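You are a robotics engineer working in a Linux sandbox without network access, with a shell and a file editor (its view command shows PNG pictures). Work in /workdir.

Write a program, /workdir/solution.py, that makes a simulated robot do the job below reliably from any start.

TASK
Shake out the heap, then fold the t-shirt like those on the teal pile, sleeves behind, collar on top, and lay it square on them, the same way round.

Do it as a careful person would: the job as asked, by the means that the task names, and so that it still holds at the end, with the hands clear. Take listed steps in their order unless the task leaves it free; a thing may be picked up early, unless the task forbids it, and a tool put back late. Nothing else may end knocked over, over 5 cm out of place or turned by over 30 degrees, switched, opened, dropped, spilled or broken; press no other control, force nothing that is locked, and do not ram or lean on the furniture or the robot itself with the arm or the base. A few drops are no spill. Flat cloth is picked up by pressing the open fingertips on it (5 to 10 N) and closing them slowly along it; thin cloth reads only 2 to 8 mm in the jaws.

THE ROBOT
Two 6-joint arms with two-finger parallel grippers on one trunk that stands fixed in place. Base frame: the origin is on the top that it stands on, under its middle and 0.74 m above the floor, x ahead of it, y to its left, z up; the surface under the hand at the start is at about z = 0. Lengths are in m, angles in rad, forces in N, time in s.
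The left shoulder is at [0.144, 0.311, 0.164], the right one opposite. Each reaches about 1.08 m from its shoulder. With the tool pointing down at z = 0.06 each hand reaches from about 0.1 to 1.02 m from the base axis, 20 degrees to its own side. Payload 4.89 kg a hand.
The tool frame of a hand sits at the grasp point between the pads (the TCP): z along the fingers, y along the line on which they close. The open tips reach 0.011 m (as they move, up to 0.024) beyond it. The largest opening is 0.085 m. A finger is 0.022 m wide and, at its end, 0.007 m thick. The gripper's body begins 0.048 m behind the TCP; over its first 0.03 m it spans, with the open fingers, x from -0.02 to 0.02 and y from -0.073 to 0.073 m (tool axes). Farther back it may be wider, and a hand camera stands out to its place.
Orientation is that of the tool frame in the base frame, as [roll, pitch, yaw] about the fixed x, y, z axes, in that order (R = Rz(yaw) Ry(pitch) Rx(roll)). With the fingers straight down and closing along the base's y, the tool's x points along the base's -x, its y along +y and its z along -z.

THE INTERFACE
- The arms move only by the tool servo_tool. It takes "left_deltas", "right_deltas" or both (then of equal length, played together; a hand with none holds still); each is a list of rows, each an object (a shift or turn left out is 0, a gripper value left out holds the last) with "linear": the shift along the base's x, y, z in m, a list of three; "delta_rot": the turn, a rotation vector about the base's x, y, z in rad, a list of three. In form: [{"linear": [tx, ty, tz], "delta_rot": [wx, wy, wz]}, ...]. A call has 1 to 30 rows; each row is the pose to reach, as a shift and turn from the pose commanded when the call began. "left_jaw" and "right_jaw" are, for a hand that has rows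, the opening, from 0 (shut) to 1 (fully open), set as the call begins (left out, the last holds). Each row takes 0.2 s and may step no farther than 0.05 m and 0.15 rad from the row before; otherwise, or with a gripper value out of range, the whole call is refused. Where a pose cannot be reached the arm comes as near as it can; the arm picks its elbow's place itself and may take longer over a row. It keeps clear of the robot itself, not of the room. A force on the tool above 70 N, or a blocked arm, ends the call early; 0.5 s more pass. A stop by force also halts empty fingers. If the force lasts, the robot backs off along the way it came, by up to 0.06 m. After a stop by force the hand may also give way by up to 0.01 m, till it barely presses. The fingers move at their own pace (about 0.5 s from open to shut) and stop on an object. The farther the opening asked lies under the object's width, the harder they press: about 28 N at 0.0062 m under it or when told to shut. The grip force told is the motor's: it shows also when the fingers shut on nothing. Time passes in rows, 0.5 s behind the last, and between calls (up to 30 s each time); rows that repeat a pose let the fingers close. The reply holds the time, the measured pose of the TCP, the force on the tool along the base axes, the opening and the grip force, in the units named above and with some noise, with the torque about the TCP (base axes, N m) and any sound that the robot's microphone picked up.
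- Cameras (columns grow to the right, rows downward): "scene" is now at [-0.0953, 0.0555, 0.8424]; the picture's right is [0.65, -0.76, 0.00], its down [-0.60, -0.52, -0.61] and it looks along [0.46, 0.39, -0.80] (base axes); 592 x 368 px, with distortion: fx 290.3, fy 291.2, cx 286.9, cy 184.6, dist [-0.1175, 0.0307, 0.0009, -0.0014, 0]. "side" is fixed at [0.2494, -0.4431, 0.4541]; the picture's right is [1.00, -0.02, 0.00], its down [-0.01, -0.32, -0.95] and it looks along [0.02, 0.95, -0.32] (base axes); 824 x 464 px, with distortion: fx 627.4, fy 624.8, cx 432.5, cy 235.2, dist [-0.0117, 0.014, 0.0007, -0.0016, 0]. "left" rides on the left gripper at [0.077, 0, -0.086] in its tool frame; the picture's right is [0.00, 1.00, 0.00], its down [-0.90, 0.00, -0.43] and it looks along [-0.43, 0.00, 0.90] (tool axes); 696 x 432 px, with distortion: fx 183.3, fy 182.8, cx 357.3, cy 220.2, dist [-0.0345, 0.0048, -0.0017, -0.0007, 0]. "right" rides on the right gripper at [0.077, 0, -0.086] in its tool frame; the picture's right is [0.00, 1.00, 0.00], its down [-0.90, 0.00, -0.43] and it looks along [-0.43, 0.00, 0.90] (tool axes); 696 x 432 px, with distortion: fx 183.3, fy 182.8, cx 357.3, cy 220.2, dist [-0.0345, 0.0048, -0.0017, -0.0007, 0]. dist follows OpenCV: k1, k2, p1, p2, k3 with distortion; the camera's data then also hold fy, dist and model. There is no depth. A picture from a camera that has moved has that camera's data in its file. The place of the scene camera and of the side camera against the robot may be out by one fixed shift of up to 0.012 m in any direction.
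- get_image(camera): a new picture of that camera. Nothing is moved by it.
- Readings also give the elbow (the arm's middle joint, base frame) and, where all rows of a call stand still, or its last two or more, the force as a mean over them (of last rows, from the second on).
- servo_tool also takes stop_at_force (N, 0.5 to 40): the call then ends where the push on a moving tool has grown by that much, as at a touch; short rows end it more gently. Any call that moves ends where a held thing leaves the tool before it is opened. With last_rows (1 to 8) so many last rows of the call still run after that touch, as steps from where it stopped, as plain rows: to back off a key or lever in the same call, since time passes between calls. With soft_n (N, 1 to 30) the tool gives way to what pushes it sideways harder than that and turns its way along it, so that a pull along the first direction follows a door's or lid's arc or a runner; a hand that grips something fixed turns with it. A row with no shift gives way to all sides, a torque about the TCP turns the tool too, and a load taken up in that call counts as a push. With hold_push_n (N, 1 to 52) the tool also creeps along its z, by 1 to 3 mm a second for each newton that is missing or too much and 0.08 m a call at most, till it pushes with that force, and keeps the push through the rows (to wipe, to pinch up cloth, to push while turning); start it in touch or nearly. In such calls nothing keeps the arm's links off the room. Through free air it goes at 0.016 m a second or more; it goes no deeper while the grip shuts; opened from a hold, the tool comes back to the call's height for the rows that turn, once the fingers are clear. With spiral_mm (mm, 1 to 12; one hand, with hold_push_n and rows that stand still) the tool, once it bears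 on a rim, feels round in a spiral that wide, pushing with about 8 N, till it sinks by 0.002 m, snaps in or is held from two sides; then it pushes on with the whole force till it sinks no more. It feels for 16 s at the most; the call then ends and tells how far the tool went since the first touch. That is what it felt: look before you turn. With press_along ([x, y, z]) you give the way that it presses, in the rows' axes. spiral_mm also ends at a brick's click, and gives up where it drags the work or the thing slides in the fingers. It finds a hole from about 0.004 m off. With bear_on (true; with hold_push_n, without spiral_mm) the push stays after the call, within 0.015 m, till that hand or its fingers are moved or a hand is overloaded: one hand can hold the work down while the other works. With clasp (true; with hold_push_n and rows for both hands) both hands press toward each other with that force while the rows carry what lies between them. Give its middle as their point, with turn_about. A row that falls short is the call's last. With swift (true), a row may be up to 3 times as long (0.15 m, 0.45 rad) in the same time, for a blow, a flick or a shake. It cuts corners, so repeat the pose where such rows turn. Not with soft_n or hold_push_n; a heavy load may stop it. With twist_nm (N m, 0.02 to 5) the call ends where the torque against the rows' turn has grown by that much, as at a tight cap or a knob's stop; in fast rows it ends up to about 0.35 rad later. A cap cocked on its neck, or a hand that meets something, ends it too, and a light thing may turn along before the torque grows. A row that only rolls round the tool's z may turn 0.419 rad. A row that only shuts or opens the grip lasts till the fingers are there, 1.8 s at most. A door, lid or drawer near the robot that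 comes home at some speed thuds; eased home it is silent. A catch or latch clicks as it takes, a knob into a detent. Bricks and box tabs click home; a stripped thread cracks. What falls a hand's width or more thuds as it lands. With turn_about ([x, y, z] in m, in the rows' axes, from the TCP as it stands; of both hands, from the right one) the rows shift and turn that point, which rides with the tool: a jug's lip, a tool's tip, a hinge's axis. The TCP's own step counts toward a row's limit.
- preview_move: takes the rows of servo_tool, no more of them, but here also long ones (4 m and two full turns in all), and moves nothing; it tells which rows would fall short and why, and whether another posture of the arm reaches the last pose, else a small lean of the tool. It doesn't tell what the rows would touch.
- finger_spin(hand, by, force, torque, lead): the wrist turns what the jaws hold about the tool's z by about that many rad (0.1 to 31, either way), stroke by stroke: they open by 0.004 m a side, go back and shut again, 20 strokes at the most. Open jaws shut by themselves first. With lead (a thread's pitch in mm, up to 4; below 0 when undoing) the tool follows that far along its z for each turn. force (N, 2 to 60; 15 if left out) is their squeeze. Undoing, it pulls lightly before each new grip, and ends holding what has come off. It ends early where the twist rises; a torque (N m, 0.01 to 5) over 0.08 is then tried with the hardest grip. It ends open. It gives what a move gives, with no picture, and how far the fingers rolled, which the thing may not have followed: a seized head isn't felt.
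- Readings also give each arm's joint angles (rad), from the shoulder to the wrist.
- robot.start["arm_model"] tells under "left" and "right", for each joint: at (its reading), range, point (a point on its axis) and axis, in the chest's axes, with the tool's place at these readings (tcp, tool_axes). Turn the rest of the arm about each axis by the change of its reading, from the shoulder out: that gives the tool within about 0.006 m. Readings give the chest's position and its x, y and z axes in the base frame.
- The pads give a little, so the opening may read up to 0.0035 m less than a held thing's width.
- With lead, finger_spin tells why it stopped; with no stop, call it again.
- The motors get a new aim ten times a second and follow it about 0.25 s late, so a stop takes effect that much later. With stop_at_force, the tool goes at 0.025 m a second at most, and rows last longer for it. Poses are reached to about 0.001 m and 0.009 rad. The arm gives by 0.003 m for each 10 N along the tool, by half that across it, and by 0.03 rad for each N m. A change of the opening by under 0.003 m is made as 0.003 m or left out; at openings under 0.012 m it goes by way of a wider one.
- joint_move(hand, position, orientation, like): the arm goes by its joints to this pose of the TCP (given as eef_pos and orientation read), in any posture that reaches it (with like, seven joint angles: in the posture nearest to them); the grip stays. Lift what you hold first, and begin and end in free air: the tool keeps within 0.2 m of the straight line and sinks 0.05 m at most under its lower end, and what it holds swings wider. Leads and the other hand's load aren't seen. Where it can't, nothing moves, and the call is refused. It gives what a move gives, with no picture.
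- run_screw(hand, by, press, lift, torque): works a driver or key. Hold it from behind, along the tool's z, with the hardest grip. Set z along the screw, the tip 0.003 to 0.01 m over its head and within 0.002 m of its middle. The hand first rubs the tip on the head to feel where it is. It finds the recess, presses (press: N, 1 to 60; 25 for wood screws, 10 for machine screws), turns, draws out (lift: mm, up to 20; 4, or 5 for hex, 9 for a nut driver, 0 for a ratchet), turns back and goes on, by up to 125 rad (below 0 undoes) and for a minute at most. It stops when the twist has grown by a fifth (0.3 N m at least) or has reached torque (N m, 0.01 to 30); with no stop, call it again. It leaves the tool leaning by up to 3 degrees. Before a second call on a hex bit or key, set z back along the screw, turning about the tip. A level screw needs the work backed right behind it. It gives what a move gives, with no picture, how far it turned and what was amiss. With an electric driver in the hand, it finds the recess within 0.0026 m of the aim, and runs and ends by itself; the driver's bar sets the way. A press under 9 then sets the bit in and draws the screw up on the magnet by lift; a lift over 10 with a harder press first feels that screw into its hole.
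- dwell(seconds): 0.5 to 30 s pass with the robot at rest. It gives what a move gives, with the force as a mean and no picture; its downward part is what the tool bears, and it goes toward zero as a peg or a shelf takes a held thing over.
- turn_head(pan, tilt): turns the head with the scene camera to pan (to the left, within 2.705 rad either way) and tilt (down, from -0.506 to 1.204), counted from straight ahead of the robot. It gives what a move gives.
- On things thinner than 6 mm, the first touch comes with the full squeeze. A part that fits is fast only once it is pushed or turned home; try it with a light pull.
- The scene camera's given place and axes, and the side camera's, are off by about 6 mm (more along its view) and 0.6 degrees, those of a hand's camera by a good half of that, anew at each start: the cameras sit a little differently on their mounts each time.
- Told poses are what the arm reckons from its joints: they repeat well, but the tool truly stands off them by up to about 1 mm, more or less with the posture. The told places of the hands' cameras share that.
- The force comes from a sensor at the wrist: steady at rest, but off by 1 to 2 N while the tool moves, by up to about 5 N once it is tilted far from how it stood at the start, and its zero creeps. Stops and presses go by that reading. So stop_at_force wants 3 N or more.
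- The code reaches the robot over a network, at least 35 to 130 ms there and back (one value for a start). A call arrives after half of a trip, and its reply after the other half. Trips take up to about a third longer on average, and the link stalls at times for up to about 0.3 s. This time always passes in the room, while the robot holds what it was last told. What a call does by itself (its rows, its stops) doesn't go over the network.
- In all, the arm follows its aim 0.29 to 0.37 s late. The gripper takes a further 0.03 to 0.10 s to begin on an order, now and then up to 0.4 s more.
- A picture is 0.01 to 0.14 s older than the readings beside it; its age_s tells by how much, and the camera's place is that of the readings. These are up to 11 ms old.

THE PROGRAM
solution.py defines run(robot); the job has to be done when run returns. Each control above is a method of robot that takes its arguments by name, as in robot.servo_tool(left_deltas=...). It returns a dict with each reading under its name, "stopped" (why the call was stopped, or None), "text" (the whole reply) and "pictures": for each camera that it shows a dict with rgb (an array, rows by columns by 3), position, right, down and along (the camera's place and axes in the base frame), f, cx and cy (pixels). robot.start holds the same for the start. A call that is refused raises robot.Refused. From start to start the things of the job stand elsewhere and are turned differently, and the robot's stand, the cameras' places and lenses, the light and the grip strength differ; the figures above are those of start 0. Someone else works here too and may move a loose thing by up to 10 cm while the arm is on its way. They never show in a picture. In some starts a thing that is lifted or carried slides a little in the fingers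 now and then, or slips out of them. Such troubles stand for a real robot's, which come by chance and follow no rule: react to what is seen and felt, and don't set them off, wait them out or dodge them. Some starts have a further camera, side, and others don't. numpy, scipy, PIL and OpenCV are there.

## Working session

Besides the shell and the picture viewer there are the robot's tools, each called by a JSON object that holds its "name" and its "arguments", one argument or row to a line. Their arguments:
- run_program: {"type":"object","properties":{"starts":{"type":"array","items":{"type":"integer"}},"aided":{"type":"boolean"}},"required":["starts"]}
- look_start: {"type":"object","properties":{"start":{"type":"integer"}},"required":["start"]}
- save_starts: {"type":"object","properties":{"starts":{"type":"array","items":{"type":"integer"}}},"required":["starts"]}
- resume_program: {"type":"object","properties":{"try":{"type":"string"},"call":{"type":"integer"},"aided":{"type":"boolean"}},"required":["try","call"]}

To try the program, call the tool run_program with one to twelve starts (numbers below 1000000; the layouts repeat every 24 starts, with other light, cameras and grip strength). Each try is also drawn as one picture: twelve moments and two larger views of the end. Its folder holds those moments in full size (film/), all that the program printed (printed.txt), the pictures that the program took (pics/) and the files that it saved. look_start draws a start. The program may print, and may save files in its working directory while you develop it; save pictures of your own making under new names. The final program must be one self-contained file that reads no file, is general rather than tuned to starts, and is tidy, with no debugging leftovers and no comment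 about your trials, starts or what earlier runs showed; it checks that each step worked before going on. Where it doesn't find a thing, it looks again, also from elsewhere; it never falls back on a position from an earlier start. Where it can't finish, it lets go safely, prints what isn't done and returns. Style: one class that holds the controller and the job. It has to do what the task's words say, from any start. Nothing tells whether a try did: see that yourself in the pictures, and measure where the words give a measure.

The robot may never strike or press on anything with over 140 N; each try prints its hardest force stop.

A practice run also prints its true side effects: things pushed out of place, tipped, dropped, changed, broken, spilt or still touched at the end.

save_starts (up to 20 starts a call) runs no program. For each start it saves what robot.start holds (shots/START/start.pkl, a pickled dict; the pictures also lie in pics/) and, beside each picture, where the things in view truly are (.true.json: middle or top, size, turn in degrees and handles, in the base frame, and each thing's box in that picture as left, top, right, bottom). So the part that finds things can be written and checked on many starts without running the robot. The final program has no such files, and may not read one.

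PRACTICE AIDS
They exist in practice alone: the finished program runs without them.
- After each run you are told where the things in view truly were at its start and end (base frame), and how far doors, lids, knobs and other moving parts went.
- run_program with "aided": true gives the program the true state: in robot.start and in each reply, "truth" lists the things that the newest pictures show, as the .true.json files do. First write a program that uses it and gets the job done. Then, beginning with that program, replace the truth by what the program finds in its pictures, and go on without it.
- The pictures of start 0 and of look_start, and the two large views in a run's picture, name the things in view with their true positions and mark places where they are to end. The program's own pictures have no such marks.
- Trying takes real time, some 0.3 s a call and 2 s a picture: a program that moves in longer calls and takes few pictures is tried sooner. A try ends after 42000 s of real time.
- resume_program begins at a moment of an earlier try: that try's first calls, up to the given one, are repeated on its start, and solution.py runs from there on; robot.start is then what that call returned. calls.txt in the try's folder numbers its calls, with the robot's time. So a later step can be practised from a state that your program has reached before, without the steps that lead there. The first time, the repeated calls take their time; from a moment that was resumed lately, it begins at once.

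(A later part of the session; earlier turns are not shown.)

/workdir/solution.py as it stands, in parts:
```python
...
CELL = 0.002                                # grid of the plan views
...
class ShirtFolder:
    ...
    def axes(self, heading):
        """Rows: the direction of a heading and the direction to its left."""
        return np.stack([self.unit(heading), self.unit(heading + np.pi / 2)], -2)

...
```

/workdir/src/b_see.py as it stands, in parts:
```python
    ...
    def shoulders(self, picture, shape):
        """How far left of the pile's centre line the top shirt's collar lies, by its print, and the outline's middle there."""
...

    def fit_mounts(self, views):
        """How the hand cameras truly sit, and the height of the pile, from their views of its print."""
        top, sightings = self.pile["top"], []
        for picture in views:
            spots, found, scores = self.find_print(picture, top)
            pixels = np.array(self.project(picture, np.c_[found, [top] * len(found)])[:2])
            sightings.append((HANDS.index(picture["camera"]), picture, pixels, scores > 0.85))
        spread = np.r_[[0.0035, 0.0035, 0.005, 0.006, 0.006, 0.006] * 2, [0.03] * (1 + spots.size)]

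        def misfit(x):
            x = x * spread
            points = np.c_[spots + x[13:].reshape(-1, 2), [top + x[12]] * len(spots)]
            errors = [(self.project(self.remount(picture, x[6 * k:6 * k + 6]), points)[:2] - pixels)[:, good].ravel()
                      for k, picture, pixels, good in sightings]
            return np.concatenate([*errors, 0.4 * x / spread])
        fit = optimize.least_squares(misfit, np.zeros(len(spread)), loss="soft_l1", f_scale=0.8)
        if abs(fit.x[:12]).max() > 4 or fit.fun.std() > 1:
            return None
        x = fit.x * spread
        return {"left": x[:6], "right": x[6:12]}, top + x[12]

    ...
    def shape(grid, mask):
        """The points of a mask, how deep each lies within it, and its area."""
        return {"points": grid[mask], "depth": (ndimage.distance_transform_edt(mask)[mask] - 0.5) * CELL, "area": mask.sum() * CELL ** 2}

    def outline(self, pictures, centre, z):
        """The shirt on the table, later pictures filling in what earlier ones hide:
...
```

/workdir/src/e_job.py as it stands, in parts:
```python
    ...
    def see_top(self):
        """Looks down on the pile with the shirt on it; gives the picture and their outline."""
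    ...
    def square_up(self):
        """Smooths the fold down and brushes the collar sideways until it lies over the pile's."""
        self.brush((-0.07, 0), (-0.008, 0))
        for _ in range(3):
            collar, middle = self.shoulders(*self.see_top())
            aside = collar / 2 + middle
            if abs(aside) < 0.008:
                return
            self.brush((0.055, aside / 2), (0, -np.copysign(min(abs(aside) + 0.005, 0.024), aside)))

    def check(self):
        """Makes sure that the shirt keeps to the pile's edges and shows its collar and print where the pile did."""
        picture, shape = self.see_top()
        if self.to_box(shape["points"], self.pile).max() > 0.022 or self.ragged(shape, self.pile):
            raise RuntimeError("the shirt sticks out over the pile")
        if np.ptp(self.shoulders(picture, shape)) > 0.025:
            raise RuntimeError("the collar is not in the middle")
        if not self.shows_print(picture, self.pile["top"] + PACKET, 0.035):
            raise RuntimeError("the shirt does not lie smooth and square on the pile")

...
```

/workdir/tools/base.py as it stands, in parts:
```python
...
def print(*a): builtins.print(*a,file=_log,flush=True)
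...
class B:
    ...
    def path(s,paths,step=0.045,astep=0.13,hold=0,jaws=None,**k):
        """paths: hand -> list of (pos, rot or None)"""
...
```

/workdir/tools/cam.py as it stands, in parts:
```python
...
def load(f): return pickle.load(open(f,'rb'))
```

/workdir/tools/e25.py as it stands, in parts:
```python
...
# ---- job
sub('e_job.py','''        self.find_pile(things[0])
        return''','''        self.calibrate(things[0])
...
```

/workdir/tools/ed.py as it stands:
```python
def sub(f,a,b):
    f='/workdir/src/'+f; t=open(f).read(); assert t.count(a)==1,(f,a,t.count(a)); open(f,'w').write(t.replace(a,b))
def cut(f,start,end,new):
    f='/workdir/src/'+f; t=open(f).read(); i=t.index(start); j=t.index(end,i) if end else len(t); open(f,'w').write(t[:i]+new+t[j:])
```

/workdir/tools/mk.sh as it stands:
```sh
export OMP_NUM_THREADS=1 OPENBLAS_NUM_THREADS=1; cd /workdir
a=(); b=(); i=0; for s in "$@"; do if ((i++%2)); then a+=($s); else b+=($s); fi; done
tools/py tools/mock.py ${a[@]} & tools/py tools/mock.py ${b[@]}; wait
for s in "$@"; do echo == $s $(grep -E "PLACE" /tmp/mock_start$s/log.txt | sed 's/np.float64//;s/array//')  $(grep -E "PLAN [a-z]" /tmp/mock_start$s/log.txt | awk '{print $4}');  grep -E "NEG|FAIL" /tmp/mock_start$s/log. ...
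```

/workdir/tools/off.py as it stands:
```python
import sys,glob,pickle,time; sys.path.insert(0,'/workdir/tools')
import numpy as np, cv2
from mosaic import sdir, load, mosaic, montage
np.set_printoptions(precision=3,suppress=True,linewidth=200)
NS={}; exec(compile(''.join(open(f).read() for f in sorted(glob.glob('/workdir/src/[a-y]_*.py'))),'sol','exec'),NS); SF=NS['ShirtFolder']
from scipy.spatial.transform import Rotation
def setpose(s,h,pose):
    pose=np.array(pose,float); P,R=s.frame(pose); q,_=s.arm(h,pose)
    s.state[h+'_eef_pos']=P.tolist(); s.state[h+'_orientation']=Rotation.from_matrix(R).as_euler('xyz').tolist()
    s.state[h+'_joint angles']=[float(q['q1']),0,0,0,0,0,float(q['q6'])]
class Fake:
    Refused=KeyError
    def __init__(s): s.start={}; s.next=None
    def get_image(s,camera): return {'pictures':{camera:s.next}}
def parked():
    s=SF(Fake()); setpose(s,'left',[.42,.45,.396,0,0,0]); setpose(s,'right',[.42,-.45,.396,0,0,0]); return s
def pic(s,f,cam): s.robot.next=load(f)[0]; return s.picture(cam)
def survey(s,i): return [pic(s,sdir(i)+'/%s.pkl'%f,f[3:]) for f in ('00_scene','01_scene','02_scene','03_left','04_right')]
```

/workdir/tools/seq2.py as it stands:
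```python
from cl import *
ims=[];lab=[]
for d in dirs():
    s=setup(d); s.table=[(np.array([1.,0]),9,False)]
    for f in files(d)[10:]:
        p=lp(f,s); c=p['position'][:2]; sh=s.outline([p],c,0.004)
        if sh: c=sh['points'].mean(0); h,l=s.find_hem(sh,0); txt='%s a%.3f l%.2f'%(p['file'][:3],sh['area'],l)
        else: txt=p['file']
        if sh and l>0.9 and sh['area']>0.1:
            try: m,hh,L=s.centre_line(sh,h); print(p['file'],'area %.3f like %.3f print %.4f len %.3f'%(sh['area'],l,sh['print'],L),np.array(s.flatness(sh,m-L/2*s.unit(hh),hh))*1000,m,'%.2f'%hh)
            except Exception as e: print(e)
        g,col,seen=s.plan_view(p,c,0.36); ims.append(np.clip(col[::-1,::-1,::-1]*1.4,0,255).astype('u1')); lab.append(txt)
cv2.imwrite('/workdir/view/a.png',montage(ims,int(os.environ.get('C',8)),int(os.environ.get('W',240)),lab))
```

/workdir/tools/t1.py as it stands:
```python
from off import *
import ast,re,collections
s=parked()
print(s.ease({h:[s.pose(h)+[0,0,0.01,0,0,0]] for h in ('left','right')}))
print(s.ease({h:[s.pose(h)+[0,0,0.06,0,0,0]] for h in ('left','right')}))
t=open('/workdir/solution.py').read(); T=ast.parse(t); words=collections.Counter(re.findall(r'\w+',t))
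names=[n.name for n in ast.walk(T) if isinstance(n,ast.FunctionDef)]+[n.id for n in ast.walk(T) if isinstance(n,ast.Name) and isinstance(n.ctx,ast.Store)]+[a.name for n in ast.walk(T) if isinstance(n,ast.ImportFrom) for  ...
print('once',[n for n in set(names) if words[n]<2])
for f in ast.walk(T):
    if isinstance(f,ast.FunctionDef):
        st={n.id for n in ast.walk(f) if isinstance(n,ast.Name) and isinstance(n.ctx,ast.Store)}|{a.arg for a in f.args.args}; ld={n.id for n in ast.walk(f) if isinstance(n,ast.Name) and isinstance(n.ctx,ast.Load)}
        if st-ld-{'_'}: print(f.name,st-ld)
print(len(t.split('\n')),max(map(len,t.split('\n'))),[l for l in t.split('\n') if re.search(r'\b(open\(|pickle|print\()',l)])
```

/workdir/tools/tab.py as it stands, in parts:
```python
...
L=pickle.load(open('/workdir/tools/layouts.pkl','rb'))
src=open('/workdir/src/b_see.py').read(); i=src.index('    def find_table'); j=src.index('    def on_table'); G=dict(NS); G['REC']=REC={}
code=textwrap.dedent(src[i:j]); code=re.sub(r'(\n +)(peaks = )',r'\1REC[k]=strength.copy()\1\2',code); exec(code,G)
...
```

```bash
cd /workdir && cat > tools/st2.py <<'EOF'
from cl import *
import collections
out=load('/tmp/st.pkl'); G=collections.defaultdict(list)
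def step(q):
    r=[]
    for sg in (1,-1):
        al=q[:,0].max()-np.arange(0.05,0.15,0.005); e=np.array([(sg*q[abs(q[:,0]-a)<0.002,1]).max() for a in al]); r.append((e[4:]-e[:-4]).max())
    return r
for n,f,m in out:
    q=m['local']; v=tuple(np.round(1000*np.r_[step(q),m['sh'],q[:,1].max()-0.092,-q[:,1].min()-0.092,q[:,0].max()-0.113,-q[:,0].min()-0.113]).astype(int).tolist())
    rej=m['over']>0.022 or m['rag'] or np.ptp(m['sh'])>0.025
    G[n].append((v,rej,f))
last=np.array([g[-1][0] for g in G.values()]); print(len(last),'step hist',np.bincount(last[:,:2].max(1).clip(0))); print('top',np.sort(last[:,6])[-10:],'bot',np.sort(last[:,7])[-10:],last[:,6:].mean(0),last[:,6:].std(0))
print('stepL stepR collar middle L R top bot')
for n,g in G.items():
    if max(max(v[:2]) for v,_,_ in g)>=11:
        seq=[v for k,(v,_,_) in enumerate(g) if k==0 or abs(v[2]-g[k-1][0][2])>3 or k==len(g)-1]; print(n,'REJ' if g[-1][1] else '   ',' -> '.join(str(v[:6]) for v in seq))
EOF
tools/py tools/st2.py
```

```text
116 step hist [ 6 16 28 23 10  9  4  4  5  1  1  2  0  2  0  2  0  0  2  0  0  0  0  0  0  1]
top [12 12 12 13 13 14 14 16 16 16] bot [11 11 11 11 11 13 13 13 14 19] [3.879 4.345] [6.441 4.609]
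stepL stepR collar middle L R top bot
043_1185_0     (-1, 13, 26, 3, 16, 10) -> (-1, 11, 12, -4, 6, 14) -> (-1, 11, 12, -4, 7, 14)
043_1199_0     (0, 16, 3, -4, 1, 9) -> (1, 18, 4, -4, 1, 9)
045_1200_0 REJ (3, 3, 24, -4, -2, 7) -> (13, 3, 24, -4, -1, 6)
045_1208_0 REJ (1, 11, 0, 0, 10, 3) -> (1, 11, 43, 4, 12, 3) -> (1, 21, 36, -2, 9, 13) -> (3, 25, 26, -6, 5, 18) -> (1, 25, 26, -6, 5, 18)
045_1212_0     (3, 3, 26, 10, 15, -3) -> (5, 2, 16, 10, 13, -2) -> (12, 1, 2, 7, 13, 0) -> (15, 1, -3, 7, 13, 0)
046_1225_1     (11, 2, -15, 4, 7, 0) -> (10, 1, -12, 3, 7, 0)
046_1237_1     (11, 1, 11, 5, 10, 0) -> (11, 1, 10, 5, 11, 1)
048_1293_0 REJ (18, 0, 1, 16, 28, -3) -> (0, 0, -15, 5, 20, 9) -> (0, 0, -16, 5, 20, 9)
050_1299_0 REJ (11, 3, 6, 10, 15, -3) -> (19, 1, -8, 6, 15, 3) -> (18, 1, -8, 6, 15, 4)
050_1319_0     (2, 13, 12, -4, 4, 15) -> (2, 13, 12, -4, 4, 15)
051_1307_0     (9, 5, 9, 8, 12, -4) -> (15, 3, -2, 5, 12, 2) -> (15, 3, -2, 5, 12, 2)
```

```bash
cd /workdir && cp solution.py old/solution_050_clean.py && cat > tools/e1.py <<'EOF'
from ed import *
sub('b_see.py', '''    def fit_mounts(self, views):
''', '''    def splay(self, shape):
        """How far the top shirt's lower half shows on the left and on the right, by the step that it makes in the outline."""
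        along, across = ((shape["points"] - self.pile["centre"]) @ self.axes(self.pile["heading"]).T).T
        edges = np.abs([np.percentile(across[abs(along - s) < CELL], (100, 0)) for s in along.max() - np.arange(0.05, 0.15, 0.005)])
        return (edges[4:] - edges[:-4]).max(0)

    def fit_mounts(self, views):
''')
sub('e_job.py', '''brushes the collar sideways until it lies over the pile's."""''', '''brushes the collar sideways until it lies over the pile's and hides the lower half."""''')
sub('e_job.py', '''            collar, middle = self.shoulders(*self.see_top())
            aside = collar / 2 + middle
''', '''            picture, shape = self.see_top()
            collar, middle = self.shoulders(picture, shape)
            left, right = np.maximum(self.splay(shape) - 0.005, 0)
            aside = collar / 2 + middle + right - left
''')
sub('e_job.py', '''        if np.ptp(self.shoulders(picture, shape)) > 0.025:
''', '''        if self.splay(shape).max() > 0.015:
            raise RuntimeError("the lower half shows beside the upper one")
        if np.ptp(self.shoulders(picture, shape)) > 0.025:
''')
EOF
tools/py tools/e1.py; cat > tools/st3.py <<'EOF'
from cl import *
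s=parked(); s.pile={'centre':np.zeros(2),'heading':0.0}; seen=set()
for n,f,m in load('/tmp/st.pkl'):
    sp=s.splay({'points':m['local']}); l,r=np.maximum(sp-0.005,0); a=m['sh'][0]/2+m['sh'][1]; b=a+r-l
    if ((abs(a)<0.008)!=(abs(b)<0.008) or sp.max()>0.015): print(n,os.path.basename(f)[:9],np.round(1000*sp),'collar/middle',np.round(1000*np.array(m['sh'])),'aside %.0f -> %.0f'%(1000*a,1000*b),'L %.0f R %.0f'%(1000*m['local'][:,1].max()-92,-1000*m['local'][:,1].min()-92))
EOF
tools/py tools/st3.py; awk '$4=="get_image"{n++; if(n>=36 && n<=41) printf "%s@%s ",$1,$2}' runs/050_start1299/calls.txt; echo; awk '$1>=150 && $1<=177' runs/050_start1299/calls.txt | tr '\n' ';'
```

```text
041_1158_0 43_check_ [2. 8.] collar/middle [  5. -12.] aside -10 -> -7 L -2 R 22
041_1158_0 46_check_ [2. 8.] collar/middle [  6. -12.] aside -9 -> -7 L -2 R 22
043_1185_0 40_check_ [-1. 11.] collar/middle [12. -4.] aside 2 -> 8 L 6 R 14
043_1185_0 43_check_ [-1. 11.] collar/middle [12. -4.] aside 2 -> 8 L 7 R 14
043_1199_0 35_check_ [ 0. 16.] collar/middle [ 3. -4.] aside -2 -> 9 L 1 R 9
043_1199_0 38_check_ [ 1. 18.] collar/middle [ 4. -4.] aside -2 -> 11 L 0 R 9
043_1199_0 41_check_ [ 1. 18.] collar/middle [ 4. -4.] aside -2 -> 11 L 1 R 9
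045_1200_0 40_check_ [13.  3.] collar/middle [24. -4.] aside 8 -> 0 L -1 R 6
045_1208_0 40_check_ [ 1. 21.] collar/middle [36. -2.] aside 16 -> 32 L 9 R 13
045_1208_0 43_check_ [ 3. 25.] collar/middle [26. -6.] aside 7 -> 27 L 5 R 18
045_1208_0 46_check_ [ 1. 25.] collar/middle [26. -6.] aside 7 -> 27 L 5 R 18
045_1212_0 43_check_ [12.  1.] collar/middle [2. 7.] aside 8 -> 1 L 13 R -0
046_1225_1 89_check_ [11.  2.] collar/middle [-15.   4.] aside -4 -> -9 L 7 R -0
046_1237_1 80_check_ [11.  1.] collar/middle [11.  5.] aside 10 -> 4 L 10 R 0
046_1237_1 83_check_ [11.  1.] collar/middle [10.  4.] aside 10 -> 3 L 10 R 1
046_1237_1 86_check_ [11.  1.] collar/middle [10.  5.] aside 10 -> 4 L 11 R 1
048_1274_1 86_check_ [8. 2.] collar/middle [-8. -1.] aside -5 -> -9 L -0 R 8
048_1283_0 40_check_ [9. 5.] collar/middle [10.  6.] aside 11 -> 7 L 10 R 1
048_1283_0 43_check_ [9. 3.] collar/middle [9. 6.] aside 10 -> 6 L 10 R 1
048_1293_0 38_check_ [18. -0.] collar/middle [ 1. 16.] aside 17 -> 3 L 28 R -3
048_1293_0 41_check_ [20. -0.] collar/middle [ 2. 18.] aside 19 -> 4 L 31 R -5
048_1295_1 89_check_ [-2. 10.] collar/middle [1. 3.] aside 3 -> 8 L 7 R 1
050_1299_0 138_right [11.  3.] collar/middle [ 6. 10.] aside 13 -> 7 L 15 R -3
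050_1299_0 146_right [19.  1.] collar/middle [-8.  6.] aside 2 -> -13 L 15 R 3
050_1299_0 148_right [19.  1.] collar/middle [-8.  6.] aside 2 -> -13 L 15 R 3
050_1299_0 151_right [19.  1.] collar/middle [-8.  6.] aside 2 -> -13 L 15 R 3
050_1299_0 154_right [18.  1.] collar/middle [-8.  6.] aside 1 -> -11 L 15 R 4
050_1319_0 140_left. [ 2. 13.] collar/middle [12. -4.] aside 2 -> 10 L 4 R 15
050_1319_0 142_left. [ 2. 13.] collar/middle [12. -4.] aside 2 -> 10 L 4 R 15
051_1307_0 143_right [15.  3.] collar/middle [-2.  5.] aside 4 -> -6 L 12 R 2
051_1307_0 145_right [15.  3.] collar/middle [-2.  5.] aside 4 -> -7 L 12 R 2
149@307.3 151@313.5 167@345.8 176@396.7 178@403.5 192@435.1 
150 313.4 s servo_tool;151 313.5 s get_image;152 315.1 s servo_tool;153 316.6 s servo_tool;154 318.0 s servo_tool;155 319.7 s servo_tool;156 325.4 s servo_tool;157 330.2 s servo_tool;158 331.1 s servo_tool;159 331.9 s servo_tool;160 332.8 s servo_tool;161 333.6 s servo_tool;162 334.5 s servo_tool;163 338.0 s servo_tool;164 341.4 s servo_tool;165 343.5 s servo_tool;166 345.7 s servo_tool;167 345.8 s get_image;168 378.2 s servo_tool;169 379.1 s servo_tool;170 382.0 s servo_tool;171 385.8 s servo_tool;172 389.4 s servo_tool;173 392.4 s servo_tool;174 394.2 s servo_tool;175 396.6 s servo_tool;176 396.7 s get_image;177 403.4 s servo_tool;
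```

```bash
cd /workdir && timeout 400 bash tools/mk.sh 1 0; grep -E "Traceback|DONE check|DONE square" /tmp/mock_start[01]/log.txt; cat src/[a-y]_*.py > solution.py; mkdir -p old/src052; cp src/*.py old/src052/; tools/py tools/t1.py | tail -2
```

```text
1 t 161.3 cpu 95 released 6 {('brush', 'work'): -0.019}
0 t 164.7 cpu 95 released 6 {('brush', 'work'): -0.021}
== 1 PLACE [0.36 0.02] -1.31 cpu 74 2.7 0.7 0.1 0.7 1.6 4.0
NEG right [ 0.027  0.026  0.024  0.023  0.021  0.001 -0.019] [ 0.016 -0.185  0.03   3.293  0.445  0.068]
NEG right [-0.009 -0.009 -0.009] [ 0.016 -0.185  0.032  3.293  0.445  0.068]
== 0 PLACE [0.34 0.06] -1.44 cpu 77 2.2 1.0 0.2 0.1 2.4 5.1
NEG right [ 0.027  0.026  0.024  0.023  0.019 -0.001 -0.021] [-0.031 -0.199  0.03  -0.051 -0.3    0.015]
NEG right [-0.011 -0.011 -0.011] [-0.031 -0.199  0.032 -0.051 -0.3    0.015]
/tmp/mock_start0/log.txt:DONE square_up 163.5 
/tmp/mock_start0/log.txt:DONE check
/tmp/mock_start1/log.txt:DONE square_up 160.1 
/tmp/mock_start1/log.txt:DONE check
once ['__init__']
1382 143 ['            print("The shirt is not neatly folded on the pile:", trouble)']
```

{"name": "run_program", "arguments": {
  "starts": [1307,1319,1320,1323,1324,1329,1331,1332,1335,1339,1341,1343]
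}}

```text
start 1307: the program ran to its end; ended at 242 s after 117 calls; force stops 0; side effects: none; picture: runs/052_start1307/film.png
truly, at the start (base frame, m): snowflake t-shirt middle [0.319, 0.317, 0.032], its own corners (two of the hem, then the upper outer ends) [[0.242, 0.296, 0.001], [0.312, 0.319, 0.001], [0.387, 0.23, 0.001], [0.25, 0.381, 0.001]], the middle of its top edge [0.406, 0.311, 0.005], 20% lying open; mailer leaflet middle [0.619, 0.88, 0.113], turned -90.0 degrees
truly, at the end (base frame, m): snowflake t-shirt middle [0.099, -0.183, 0.057], its own corners (two of the hem, then the upper outer ends) [[0.179, -0.142, 0.043], [0.188, -0.191, 0.054], [0.142, -0.177, 0.071], [0.139, -0.233, 0.064]], the middle of its top edge [0.211, -0.173, 0.043], 26% lying open; folded teal t-shirt middle [0.125, -0.181, 0.031], turned -87.0 degrees; folded teal t-shirt middle [0.135, -0.178, 0.01], turned -88.0 degrees

start 1319: the program ran to its end; ended at 253 s after 116 calls; force stops 0; side effects: none; picture: runs/052_start1319/film.png
truly, at the start (base frame, m): snowflake t-shirt middle [0.26, -0.327, 0.032], its own corners (two of the hem, then the upper outer ends) [[0.337, -0.347, 0.001], [0.266, -0.332, 0.001], [0.243, -0.218, 0.001], [0.29, -0.417, 0.001]], the middle of its top edge [0.187, -0.28, 0.005], 21% lying open; folded teal t-shirt middle [0.354, 0.112, 0.031], turned 102.0 degrees; folded teal t-shirt middle [0.346, 0.103, 0.01], turned 101.0 degrees
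truly, at the end (base frame, m): snowflake t-shirt middle [0.367, 0.116, 0.057], its own corners (two of the hem, then the upper outer ends) [[0.301, 0.063, 0.046], [0.286, 0.175, 0.062], [0.339, 0.109, 0.054], [0.308, 0.101, 0.061]], the middle of its top edge [0.246, 0.095, 0.043], 27% lying open; folded teal t-shirt middle [0.354, 0.112, 0.031], turned 102.0 degrees; folded teal t-shirt middle [0.346, 0.103, 0.01], turned 101.0 degrees

start 1320: the program ran to its end; ended at 419 s after 192 calls; force stops 0; side effects: none; picture: runs/052_start1320/film.png
truly, at the start (base frame, m): snowflake t-shirt middle [0.263, 0.258, 0.032], its own corners (two of the hem, then the upper outer ends) [[0.184, 0.251, 0.001], [0.256, 0.262, 0.001], [0.316, 0.162, 0.001], [0.205, 0.333, 0.001]], the middle of its top edge [0.347, 0.239, 0.005], 21% lying open
truly, at the end (base frame, m): snowflake t-shirt middle [0.027, -0.208, 0.055], its own corners (two of the hem, then the upper outer ends) [[0.118, -0.191, 0.053], [0.099, -0.269, 0.05], [0.076, -0.195, 0.051], [0.033, -0.232, 0.06]], the middle of its top edge [0.149, -0.208, 0.043], 28% lying open; folded teal t-shirt middle [0.036, -0.206, 0.031], turned -94.0 degrees; folded teal t-shirt middle [0.043, -0.209, 0.01], turned -95.0 degrees

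start 1323: the program ran to its end; ended at 237 s after 117 calls; force stops 0; side effects: none; picture: runs/052_start1323/film.png
truly, at the start (base frame, m): snowflake t-shirt middle [0.278, -0.302, 0.032], its own corners (two of the hem, then the upper outer ends) [[0.353, -0.33, 0.001], [0.283, -0.308, 0.001], [0.273, -0.192, 0.001], [0.297, -0.395, 0.001]], the middle of its top edge [0.211, -0.247, 0.005], 20% lying open; folded teal t-shirt middle [0.386, 0.198, 0.031], turned 81.0 degrees; folded teal t-shirt middle [0.379, 0.205, 0.01], turned 80.0 degrees
truly, at the end (base frame, m): snowflake t-shirt middle [0.404, 0.195, 0.055], its own corners (two of the hem, then the upper outer ends) [[0.308, 0.131, 0.045], [0.322, 0.228, 0.051], [0.365, 0.168, 0.05], [0.377, 0.236, 0.062]], the middle of its top edge [0.285, 0.21, 0.043], 27% lying open; folded teal t-shirt middle [0.386, 0.198, 0.031], turned 81.0 degrees; folded teal t-shirt middle [0.379, 0.205, 0.01], turned 80.0 degrees

start 1324: the program ran to its end; ended at 425 s after 200 calls; force stops 0; side effects: none; picture: runs/052_start1324/film.png
truly, at the start (base frame, m): snowflake t-shirt middle [0.305, 0.615, 0.032], its own corners (two of the hem, then the upper outer ends) [[0.234, 0.579, 0.001], [0.297, 0.615, 0.001], [0.39, 0.544, 0.001], [0.224, 0.663, 0.001]], the middle of its top edge [0.391, 0.628, 0.005], 21% lying open
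truly, at the end (base frame, m): snowflake t-shirt middle [0.06, 0.208, 0.056], its own corners (two of the hem, then the upper outer ends) [[0.134, 0.276, 0.043], [0.116, 0.178, 0.048], [0.076, 0.233, 0.053], [0.11, 0.182, 0.065]], the middle of its top edge [0.185, 0.192, 0.043], 28% lying open; folded teal t-shirt middle [0.077, 0.202, 0.031], turned -96.0 degrees; folded teal t-shirt middle [0.084, 0.198, 0.01], turned -98.0 degrees

start 1329: the program ran to its end; ended at 1234 s after 341 calls; force stops 2, the hardest at 95 N; side effects: snow pile was pushed out of place; picture: runs/052_start1329/film.png
truly, at the start (base frame, m): snowflake t-shirt middle [0.182, -0.235, 0.031], its own corners (two of the hem, then the upper outer ends) [[0.261, -0.229, 0.001], [0.189, -0.238, 0.001], [0.132, -0.136, 0.001], [0.238, -0.311, 0.001]], the middle of its top edge [0.098, -0.212, 0.005], 20% lying open; folded teal t-shirt middle [0.38, 0.118, 0.031], turned 91.0 degrees; folded teal t-shirt middle [0.372, 0.116, 0.01], turned 90.0 degrees
truly, at the end (base frame, m): snowflake t-shirt middle [0.248, -0.156, 0.005], its own corners (two of the hem, then the upper outer ends) [[0.147, -0.003, 0.006], [0.04, -0.267, 0.026], [0.295, -0.404, 0.006], [0.356, 0.031, 0.001]], the middle of its top edge [0.433, -0.2, 0.002], 85% lying open
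The shirt is not neatly folded on the pile: the cloth lies out of the hands' reach

start 1331: the program ran to its end; ended at 248 s after 117 calls; force stops 0; side effects: none; picture: runs/052_start1331/film.png
truly, at the start (base frame, m): snowflake t-shirt middle [0.319, 0.317, 0.032], its own corners (two of the hem, then the upper outer ends) [[0.242, 0.296, 0.001], [0.312, 0.319, 0.001], [0.387, 0.23, 0.001], [0.25, 0.381, 0.001]], the middle of its top edge [0.406, 0.311, 0.005], 20% lying open
truly, at the end (base frame, m): snowflake t-shirt middle [0.108, -0.183, 0.056], its own corners (two of the hem, then the upper outer ends) [[0.187, -0.163, 0.051], [0.2, -0.211, 0.046], [0.138, -0.167, 0.058], [0.126, -0.199, 0.054]], the middle of its top edge [0.236, -0.172, 0.043], 27% lying open; folded teal t-shirt middle [0.125, -0.181, 0.031], turned -87.0 degrees; folded teal t-shirt middle [0.135, -0.178, 0.01], turned -88.0 degrees

start 1332: the program ran to its end; ended at 300 s after 148 calls; force stops 0; side effects: none; picture: runs/052_start1332/film.png
truly, at the start (base frame, m): snowflake t-shirt middle [0.321, 0.225, 0.032], its own corners (two of the hem, then the upper outer ends) [[0.242, 0.224, 0.001], [0.315, 0.229, 0.001], [0.366, 0.124, 0.001], [0.27, 0.305, 0.001]], the middle of its top edge [0.404, 0.198, 0.005], 21% lying open; mailer leaflet middle [0.619, 0.88, 0.113], turned -90.0 degrees
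truly, at the end (base frame, m): snowflake t-shirt middle [0.09, -0.191, 0.058], its own corners (two of the hem, then the upper outer ends) [[0.158, -0.152, 0.05], [0.176, -0.184, 0.048], [0.077, -0.212, 0.057], [0.145, -0.224, 0.068]], the middle of its top edge [0.21, -0.162, 0.043], 26% lying open; folded teal t-shirt middle [0.116, -0.184, 0.031], turned -77.0 degrees; folded teal t-shirt middle [0.124, -0.176, 0.01], turned -78.0 degrees

start 1335: the program ran to its end; ended at 248 s after 117 calls; force stops 0; side effects: none; picture: runs/052_start1335/film.png
truly, at the start (base frame, m): snowflake t-shirt middle [0.516, -0.359, 0.032], its own corners (two of the hem, then the upper outer ends) [[0.583, -0.317, 0.002], [0.524, -0.359, 0.001], [0.425, -0.298, 0.001], [0.602, -0.399, 0.001]], the middle of its top edge [0.432, -0.381, 0.005], 21% lying open; folded teal t-shirt middle [0.278, 0.037, 0.031], turned 158.0 degrees; folded teal t-shirt middle [0.276, 0.031, 0.01], turned 157.0 degrees
truly, at the end (base frame, m): snowflake t-shirt middle [0.287, 0.056, 0.055], its own corners (two of the hem, then the upper outer ends) [[0.274, -0.041, 0.047], [0.229, -0.01, 0.051], [0.333, 0.025, 0.059], [0.274, 0.058, 0.065]], the middle of its top edge [0.247, -0.055, 0.043], 26% lying open; folded teal t-shirt middle [0.278, 0.037, 0.031], turned 158.0 degrees; folded teal t-shirt middle [0.276, 0.031, 0.01], turned 157.0 degrees

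start 1339: the program ran to its end; ended at 322 s after 150 calls; force stops 0; side effects: none; picture: runs/052_start1339/film.png
truly, at the start (base frame, m): snowflake t-shirt middle [0.285, 0.266, 0.032], its own corners (two of the hem, then the upper outer ends) [[0.205, 0.267, 0.001], [0.278, 0.27, 0.001], [0.327, 0.164, 0.001], [0.235, 0.347, 0.001]], the middle of its top edge [0.367, 0.237, 0.005], 21% lying open; mailer leaflet middle [0.569, 0.83, 0.113], turned -90.0 degrees
truly, at the end (base frame, m): snowflake t-shirt middle [-0.006, -0.189, 0.057], its own corners (two of the hem, then the upper outer ends) [[0.066, -0.158, 0.043], [0.094, -0.253, 0.045], [0.032, -0.166, 0.069], [0.001, -0.215, 0.063]], the middle of its top edge [0.113, -0.194, 0.043], 27% lying open; folded teal t-shirt middle [0.015, -0.191, 0.031], turned -92.0 degrees; folded teal t-shirt middle [0.022, -0.192, 0.01], turned -94.0 degrees

start 1341: the program ran to its end; ended at 245 s after 117 calls; force stops 0; side effects: none; picture: runs/052_start1341/film.png
truly, at the start (base frame, m): snowflake t-shirt middle [0.163, -0.175, 0.032], its own corners (two of the hem, then the upper outer ends) [[0.239, -0.198, 0.001], [0.168, -0.18, 0.001], [0.152, -0.065, 0.001], [0.187, -0.266, 0.001]], the middle of its top edge [0.092, -0.124, 0.005], 21% lying open; folded teal t-shirt middle [0.353, 0.182, 0.031], turned 84.0 degrees; folded teal t-shirt middle [0.346, 0.186, 0.01], turned 83.0 degrees
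truly, at the end (base frame, m): snowflake t-shirt middle [0.363, 0.181, 0.056], its own corners (two of the hem, then the upper outer ends) [[0.289, 0.143, 0.043], [0.272, 0.225, 0.046], [0.338, 0.144, 0.062], [0.337, 0.229, 0.058]], the middle of its top edge [0.239, 0.193, 0.042], 27% lying open; folded teal t-shirt middle [0.353, 0.182, 0.031], turned 84.0 degrees; folded teal t-shirt middle [0.346, 0.186, 0.01], turned 83.0 degrees

start 1343: the program ran to its end; ended at 288 s after 130 calls; force stops 0; side effects: none; picture: runs/052_start1343/film.png
truly, at the start (base frame, m): snowflake t-shirt middle [0.26, -0.327, 0.032], its own corners (two of the hem, then the upper outer ends) [[0.337, -0.347, 0.001], [0.266, -0.332, 0.001], [0.243, -0.218, 0.001], [0.29, -0.417, 0.001]], the middle of its top edge [0.187, -0.28, 0.005], 21% lying open; folded teal t-shirt middle [0.354, 0.112, 0.031], turned 102.0 degrees; folded teal t-shirt middle [0.346, 0.103, 0.01], turned 101.0 degrees
truly, at the end (base frame, m): snowflake t-shirt middle [0.363, 0.115, 0.056], its own corners (two of the hem, then the upper outer ends) [[0.278, 0.026, 0.047], [0.286, 0.157, 0.046], [0.341, 0.086, 0.062], [0.308, 0.12, 0.062]], the middle of its top edge [0.246, 0.09, 0.043], 28% lying open; folded teal t-shirt middle [0.354, 0.112, 0.031], turned 102.0 degrees; folded teal t-shirt middle [0.346, 0.103, 0.01], turned 101.0 degrees
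```

```bash
cd /workdir; timeout 300 tools/py tools/fin2.py 052 1307,1319,1320,1323,1324,1331,1332,1335,1339,1341,1343; cp view/a.png view/b.png; timeout 250 tools/py tools/seq2.py 052 1329; cat runs/052_start1329/printed.txt; grep -v -E "s (servo_tool|get_image|turn_head|dwell)$" runs/052_start1329/calls.txt | head; ls runs/052_start1329/pics | grep png | tr '\n' ' '
```

```text
1307 138_right top -9 bot 14 L -0 R 1 | size [0.232 0.185] collar/middle [ 4. -1.] ragged [4. 3.] pile [ 0.123 -0.18 ] [0.219 0.178] 0.035
1319 140_left top 7 bot 3 L -3 R 4 | size [0.235 0.186] collar/middle [ 1. -3.] ragged [2. 3.] pile [0.355 0.111] [0.22  0.178] 0.035
1320 218_right top 11 bot -4 L 4 R 4 | size [0.233 0.193] collar/middle [2. 0.] ragged [4. 2.] pile [ 0.034 -0.207] [0.22  0.177] 0.038
1323 139_right top 1 bot 6 L 1 R 1 | size [0.233 0.186] collar/middle [3. 0.] ragged [3. 5.] pile [0.387 0.197] [0.22  0.179] 0.035
1324 226_left top 10 bot 7 L 13 R -2 | size [0.243 0.195] collar/middle [-5.  9.] ragged [6. 6.] pile [0.075 0.202] [0.22  0.179] 0.037
1331 139_right top 9 bot 3 L -3 R -1 | size [0.238 0.18 ] collar/middle [ 8. -2.] ragged [3. 1.] pile [ 0.123 -0.182] [0.22  0.178] 0.033
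1332 173_right top -5 bot 11 L -1 R -3 | size [0.232 0.18 ] collar/middle [-3.  0.] ragged [9. 2.] pile [ 0.113 -0.186] [0.216 0.177] 0.034
1335 140_left top -3 bot 8 L 3 R -4 | size [0.232 0.183] collar/middle [5. 3.] ragged [1. 4.] pile [0.279 0.038] [0.22  0.179] 0.036
1339 174_right top -3 bot 7 L 2 R 5 | size [0.23  0.191] collar/middle [ 2. -2.] ragged [3. 4.] pile [ 0.014 -0.19 ] [0.22  0.177] 0.038
1341 141_right top 11 bot 0 L 4 R 1 | size [0.237 0.189] collar/middle [1. 2.] ragged [12.  1.] pile [0.354 0.181] [0.219 0.177] 0.037
1343 151_left top 4 bot 4 L 5 R 10 | size [0.235 0.199] collar/middle [-1. -2.] ragged [2. 2.] pile [0.356 0.11 ] [0.219 0.178] 0.037
073_right area 0.130 like 0.911 print 0.0002 len 0.407 [  0.856 210.732] [ 0.333 -0.164] 2.63
075_right area 0.131 like 0.917 print 0.0002 len 0.408 [  0.832 208.288] [ 0.332 -0.165] 2.62
097_right area 0.102 like 0.982 print 0.0000 len 0.296 [ 33.5   294.499] [ 0.342 -0.184] -0.01
110_right area 0.144 like 0.926 print 0.0001 len 0.441 [  6.024 223.006] [ 0.301 -0.164] 2.44
124_right area 0.102 like 0.986 print 0.0023 len 0.364 [ 21.284 234.448] [ 0.363 -0.093] -1.45
138_right area 0.142 like 0.939 print 0.0002 len 0.442 [  6.516 218.845] [ 0.296 -0.166] 2.38
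152_right area 0.107 like 0.991 print 0.0023 len 0.360 [ 22.172 165.06 ] [ 0.343 -0.098] -1.24
165_right area 0.141 like 0.928 print 0.0002 len 0.448 [  6.812 183.738] [ 0.294 -0.166] 2.35
179_right area 0.105 like 0.977 print 0.0021 len 0.363 [ 24.456 155.39 ] [ 0.356 -0.086] -1.31
191_right area 0.139 like 0.936 print 0.0001 len 0.440 [  3.148 216.339] [ 0.295 -0.166] 2.39
204_left area 0.114 like 0.981 print 0.0026 len 0.396 [ 15.008 171.847] [ 0.348 -0.105] -1.23
211_left area 0.118 like 0.985 print 0.0051 len 0.389 [ 12.712 175.879] [ 0.35  -0.111] -1.23
223_right area 0.134 like 0.903 print 0.0001 len 0.449 [ 11.58  181.046] [ 0.336 -0.168] 0.08
236_right area 0.103 like 0.987 print 0.0024 len 0.380 [ 13.444 186.708] [ 0.367 -0.112] -1.46
248_right area 0.139 like 0.937 print 0.0001 len 0.428 [  1.012 236.142] [ 0.311 -0.147] 2.61
267_right area 0.107 like 0.986 print 0.0002 len 0.312 [ 27.396 268.099] [ 0.339 -0.169] 0.14
279_right area 0.139 like 0.918 print 0.0002 len 0.438 [  3.82  220.233] [ 0.305 -0.158] 2.47
292_right area 0.112 like 0.992 print 0.0052 len 0.384 [  9.996 227.327] [ 0.36  -0.114] -1.34
304_right area 0.138 like 0.934 print 0.0001 len 0.440 [  9.156 153.762] [ 0.294 -0.161] 2.43
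323_right area 0.104 like 0.989 print 0.0000 len 0.306 [ 28.424 277.074] [ 0.344 -0.217] 0.08
335_right area 0.130 like 0.908 print 0.0002 len 0.415 [ 14.76  178.124] [ 0.351 -0.129] -1.13
372_right area 0.126 like 0.969 print 0.0049 len 0.393 [  0.108 215.322] [ 0.252 -0.154] 2.93
376_right area 0.126 like 0.970 print 0.0048 len 0.392 [  0.104 215.562] [ 0.251 -0.153] 2.93
The shirt is not neatly folded on the pile: the cloth lies out of the hands' reach
000_left.png 000_right.png 000_scene.png 000_side.png 003_scene.png 005_scene.png 007_scene.png 009_left.png 010_right.png 013_right.png 015_right.png 018_right.png 020_left.png 023_left.png 025_left.png 028_right.png 031_scene.png 056_right.png 059_scene.png 073_right.png 075_right.png 078_scene.png 097_right.png 099_scene.png 110_right.png 113_scene.png 124_right.png 127_scene.png 138_right.png 141_scene.png 152_right.png 154_scene.png 165_right.png 168_scene.png 179_right.png 181_scene.png 191_right.png 194_scene.png 204_left.png 207_scene.png 211_left.png 213_scene.png 223_right.png 226_scene.png 236_right.png 238_scene.png 248_right.png 251_scene.png 267_right.png 269_scene.png 279_right.png 282_scene.png 292_right.png 294_scene.png 304_right.png 307_scene.png 323_right.png 325_scene.png 335_right.png 338_scene.png 355_right.png 357_right.png 360_scene.png 372_right.png 376_right.png 
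```

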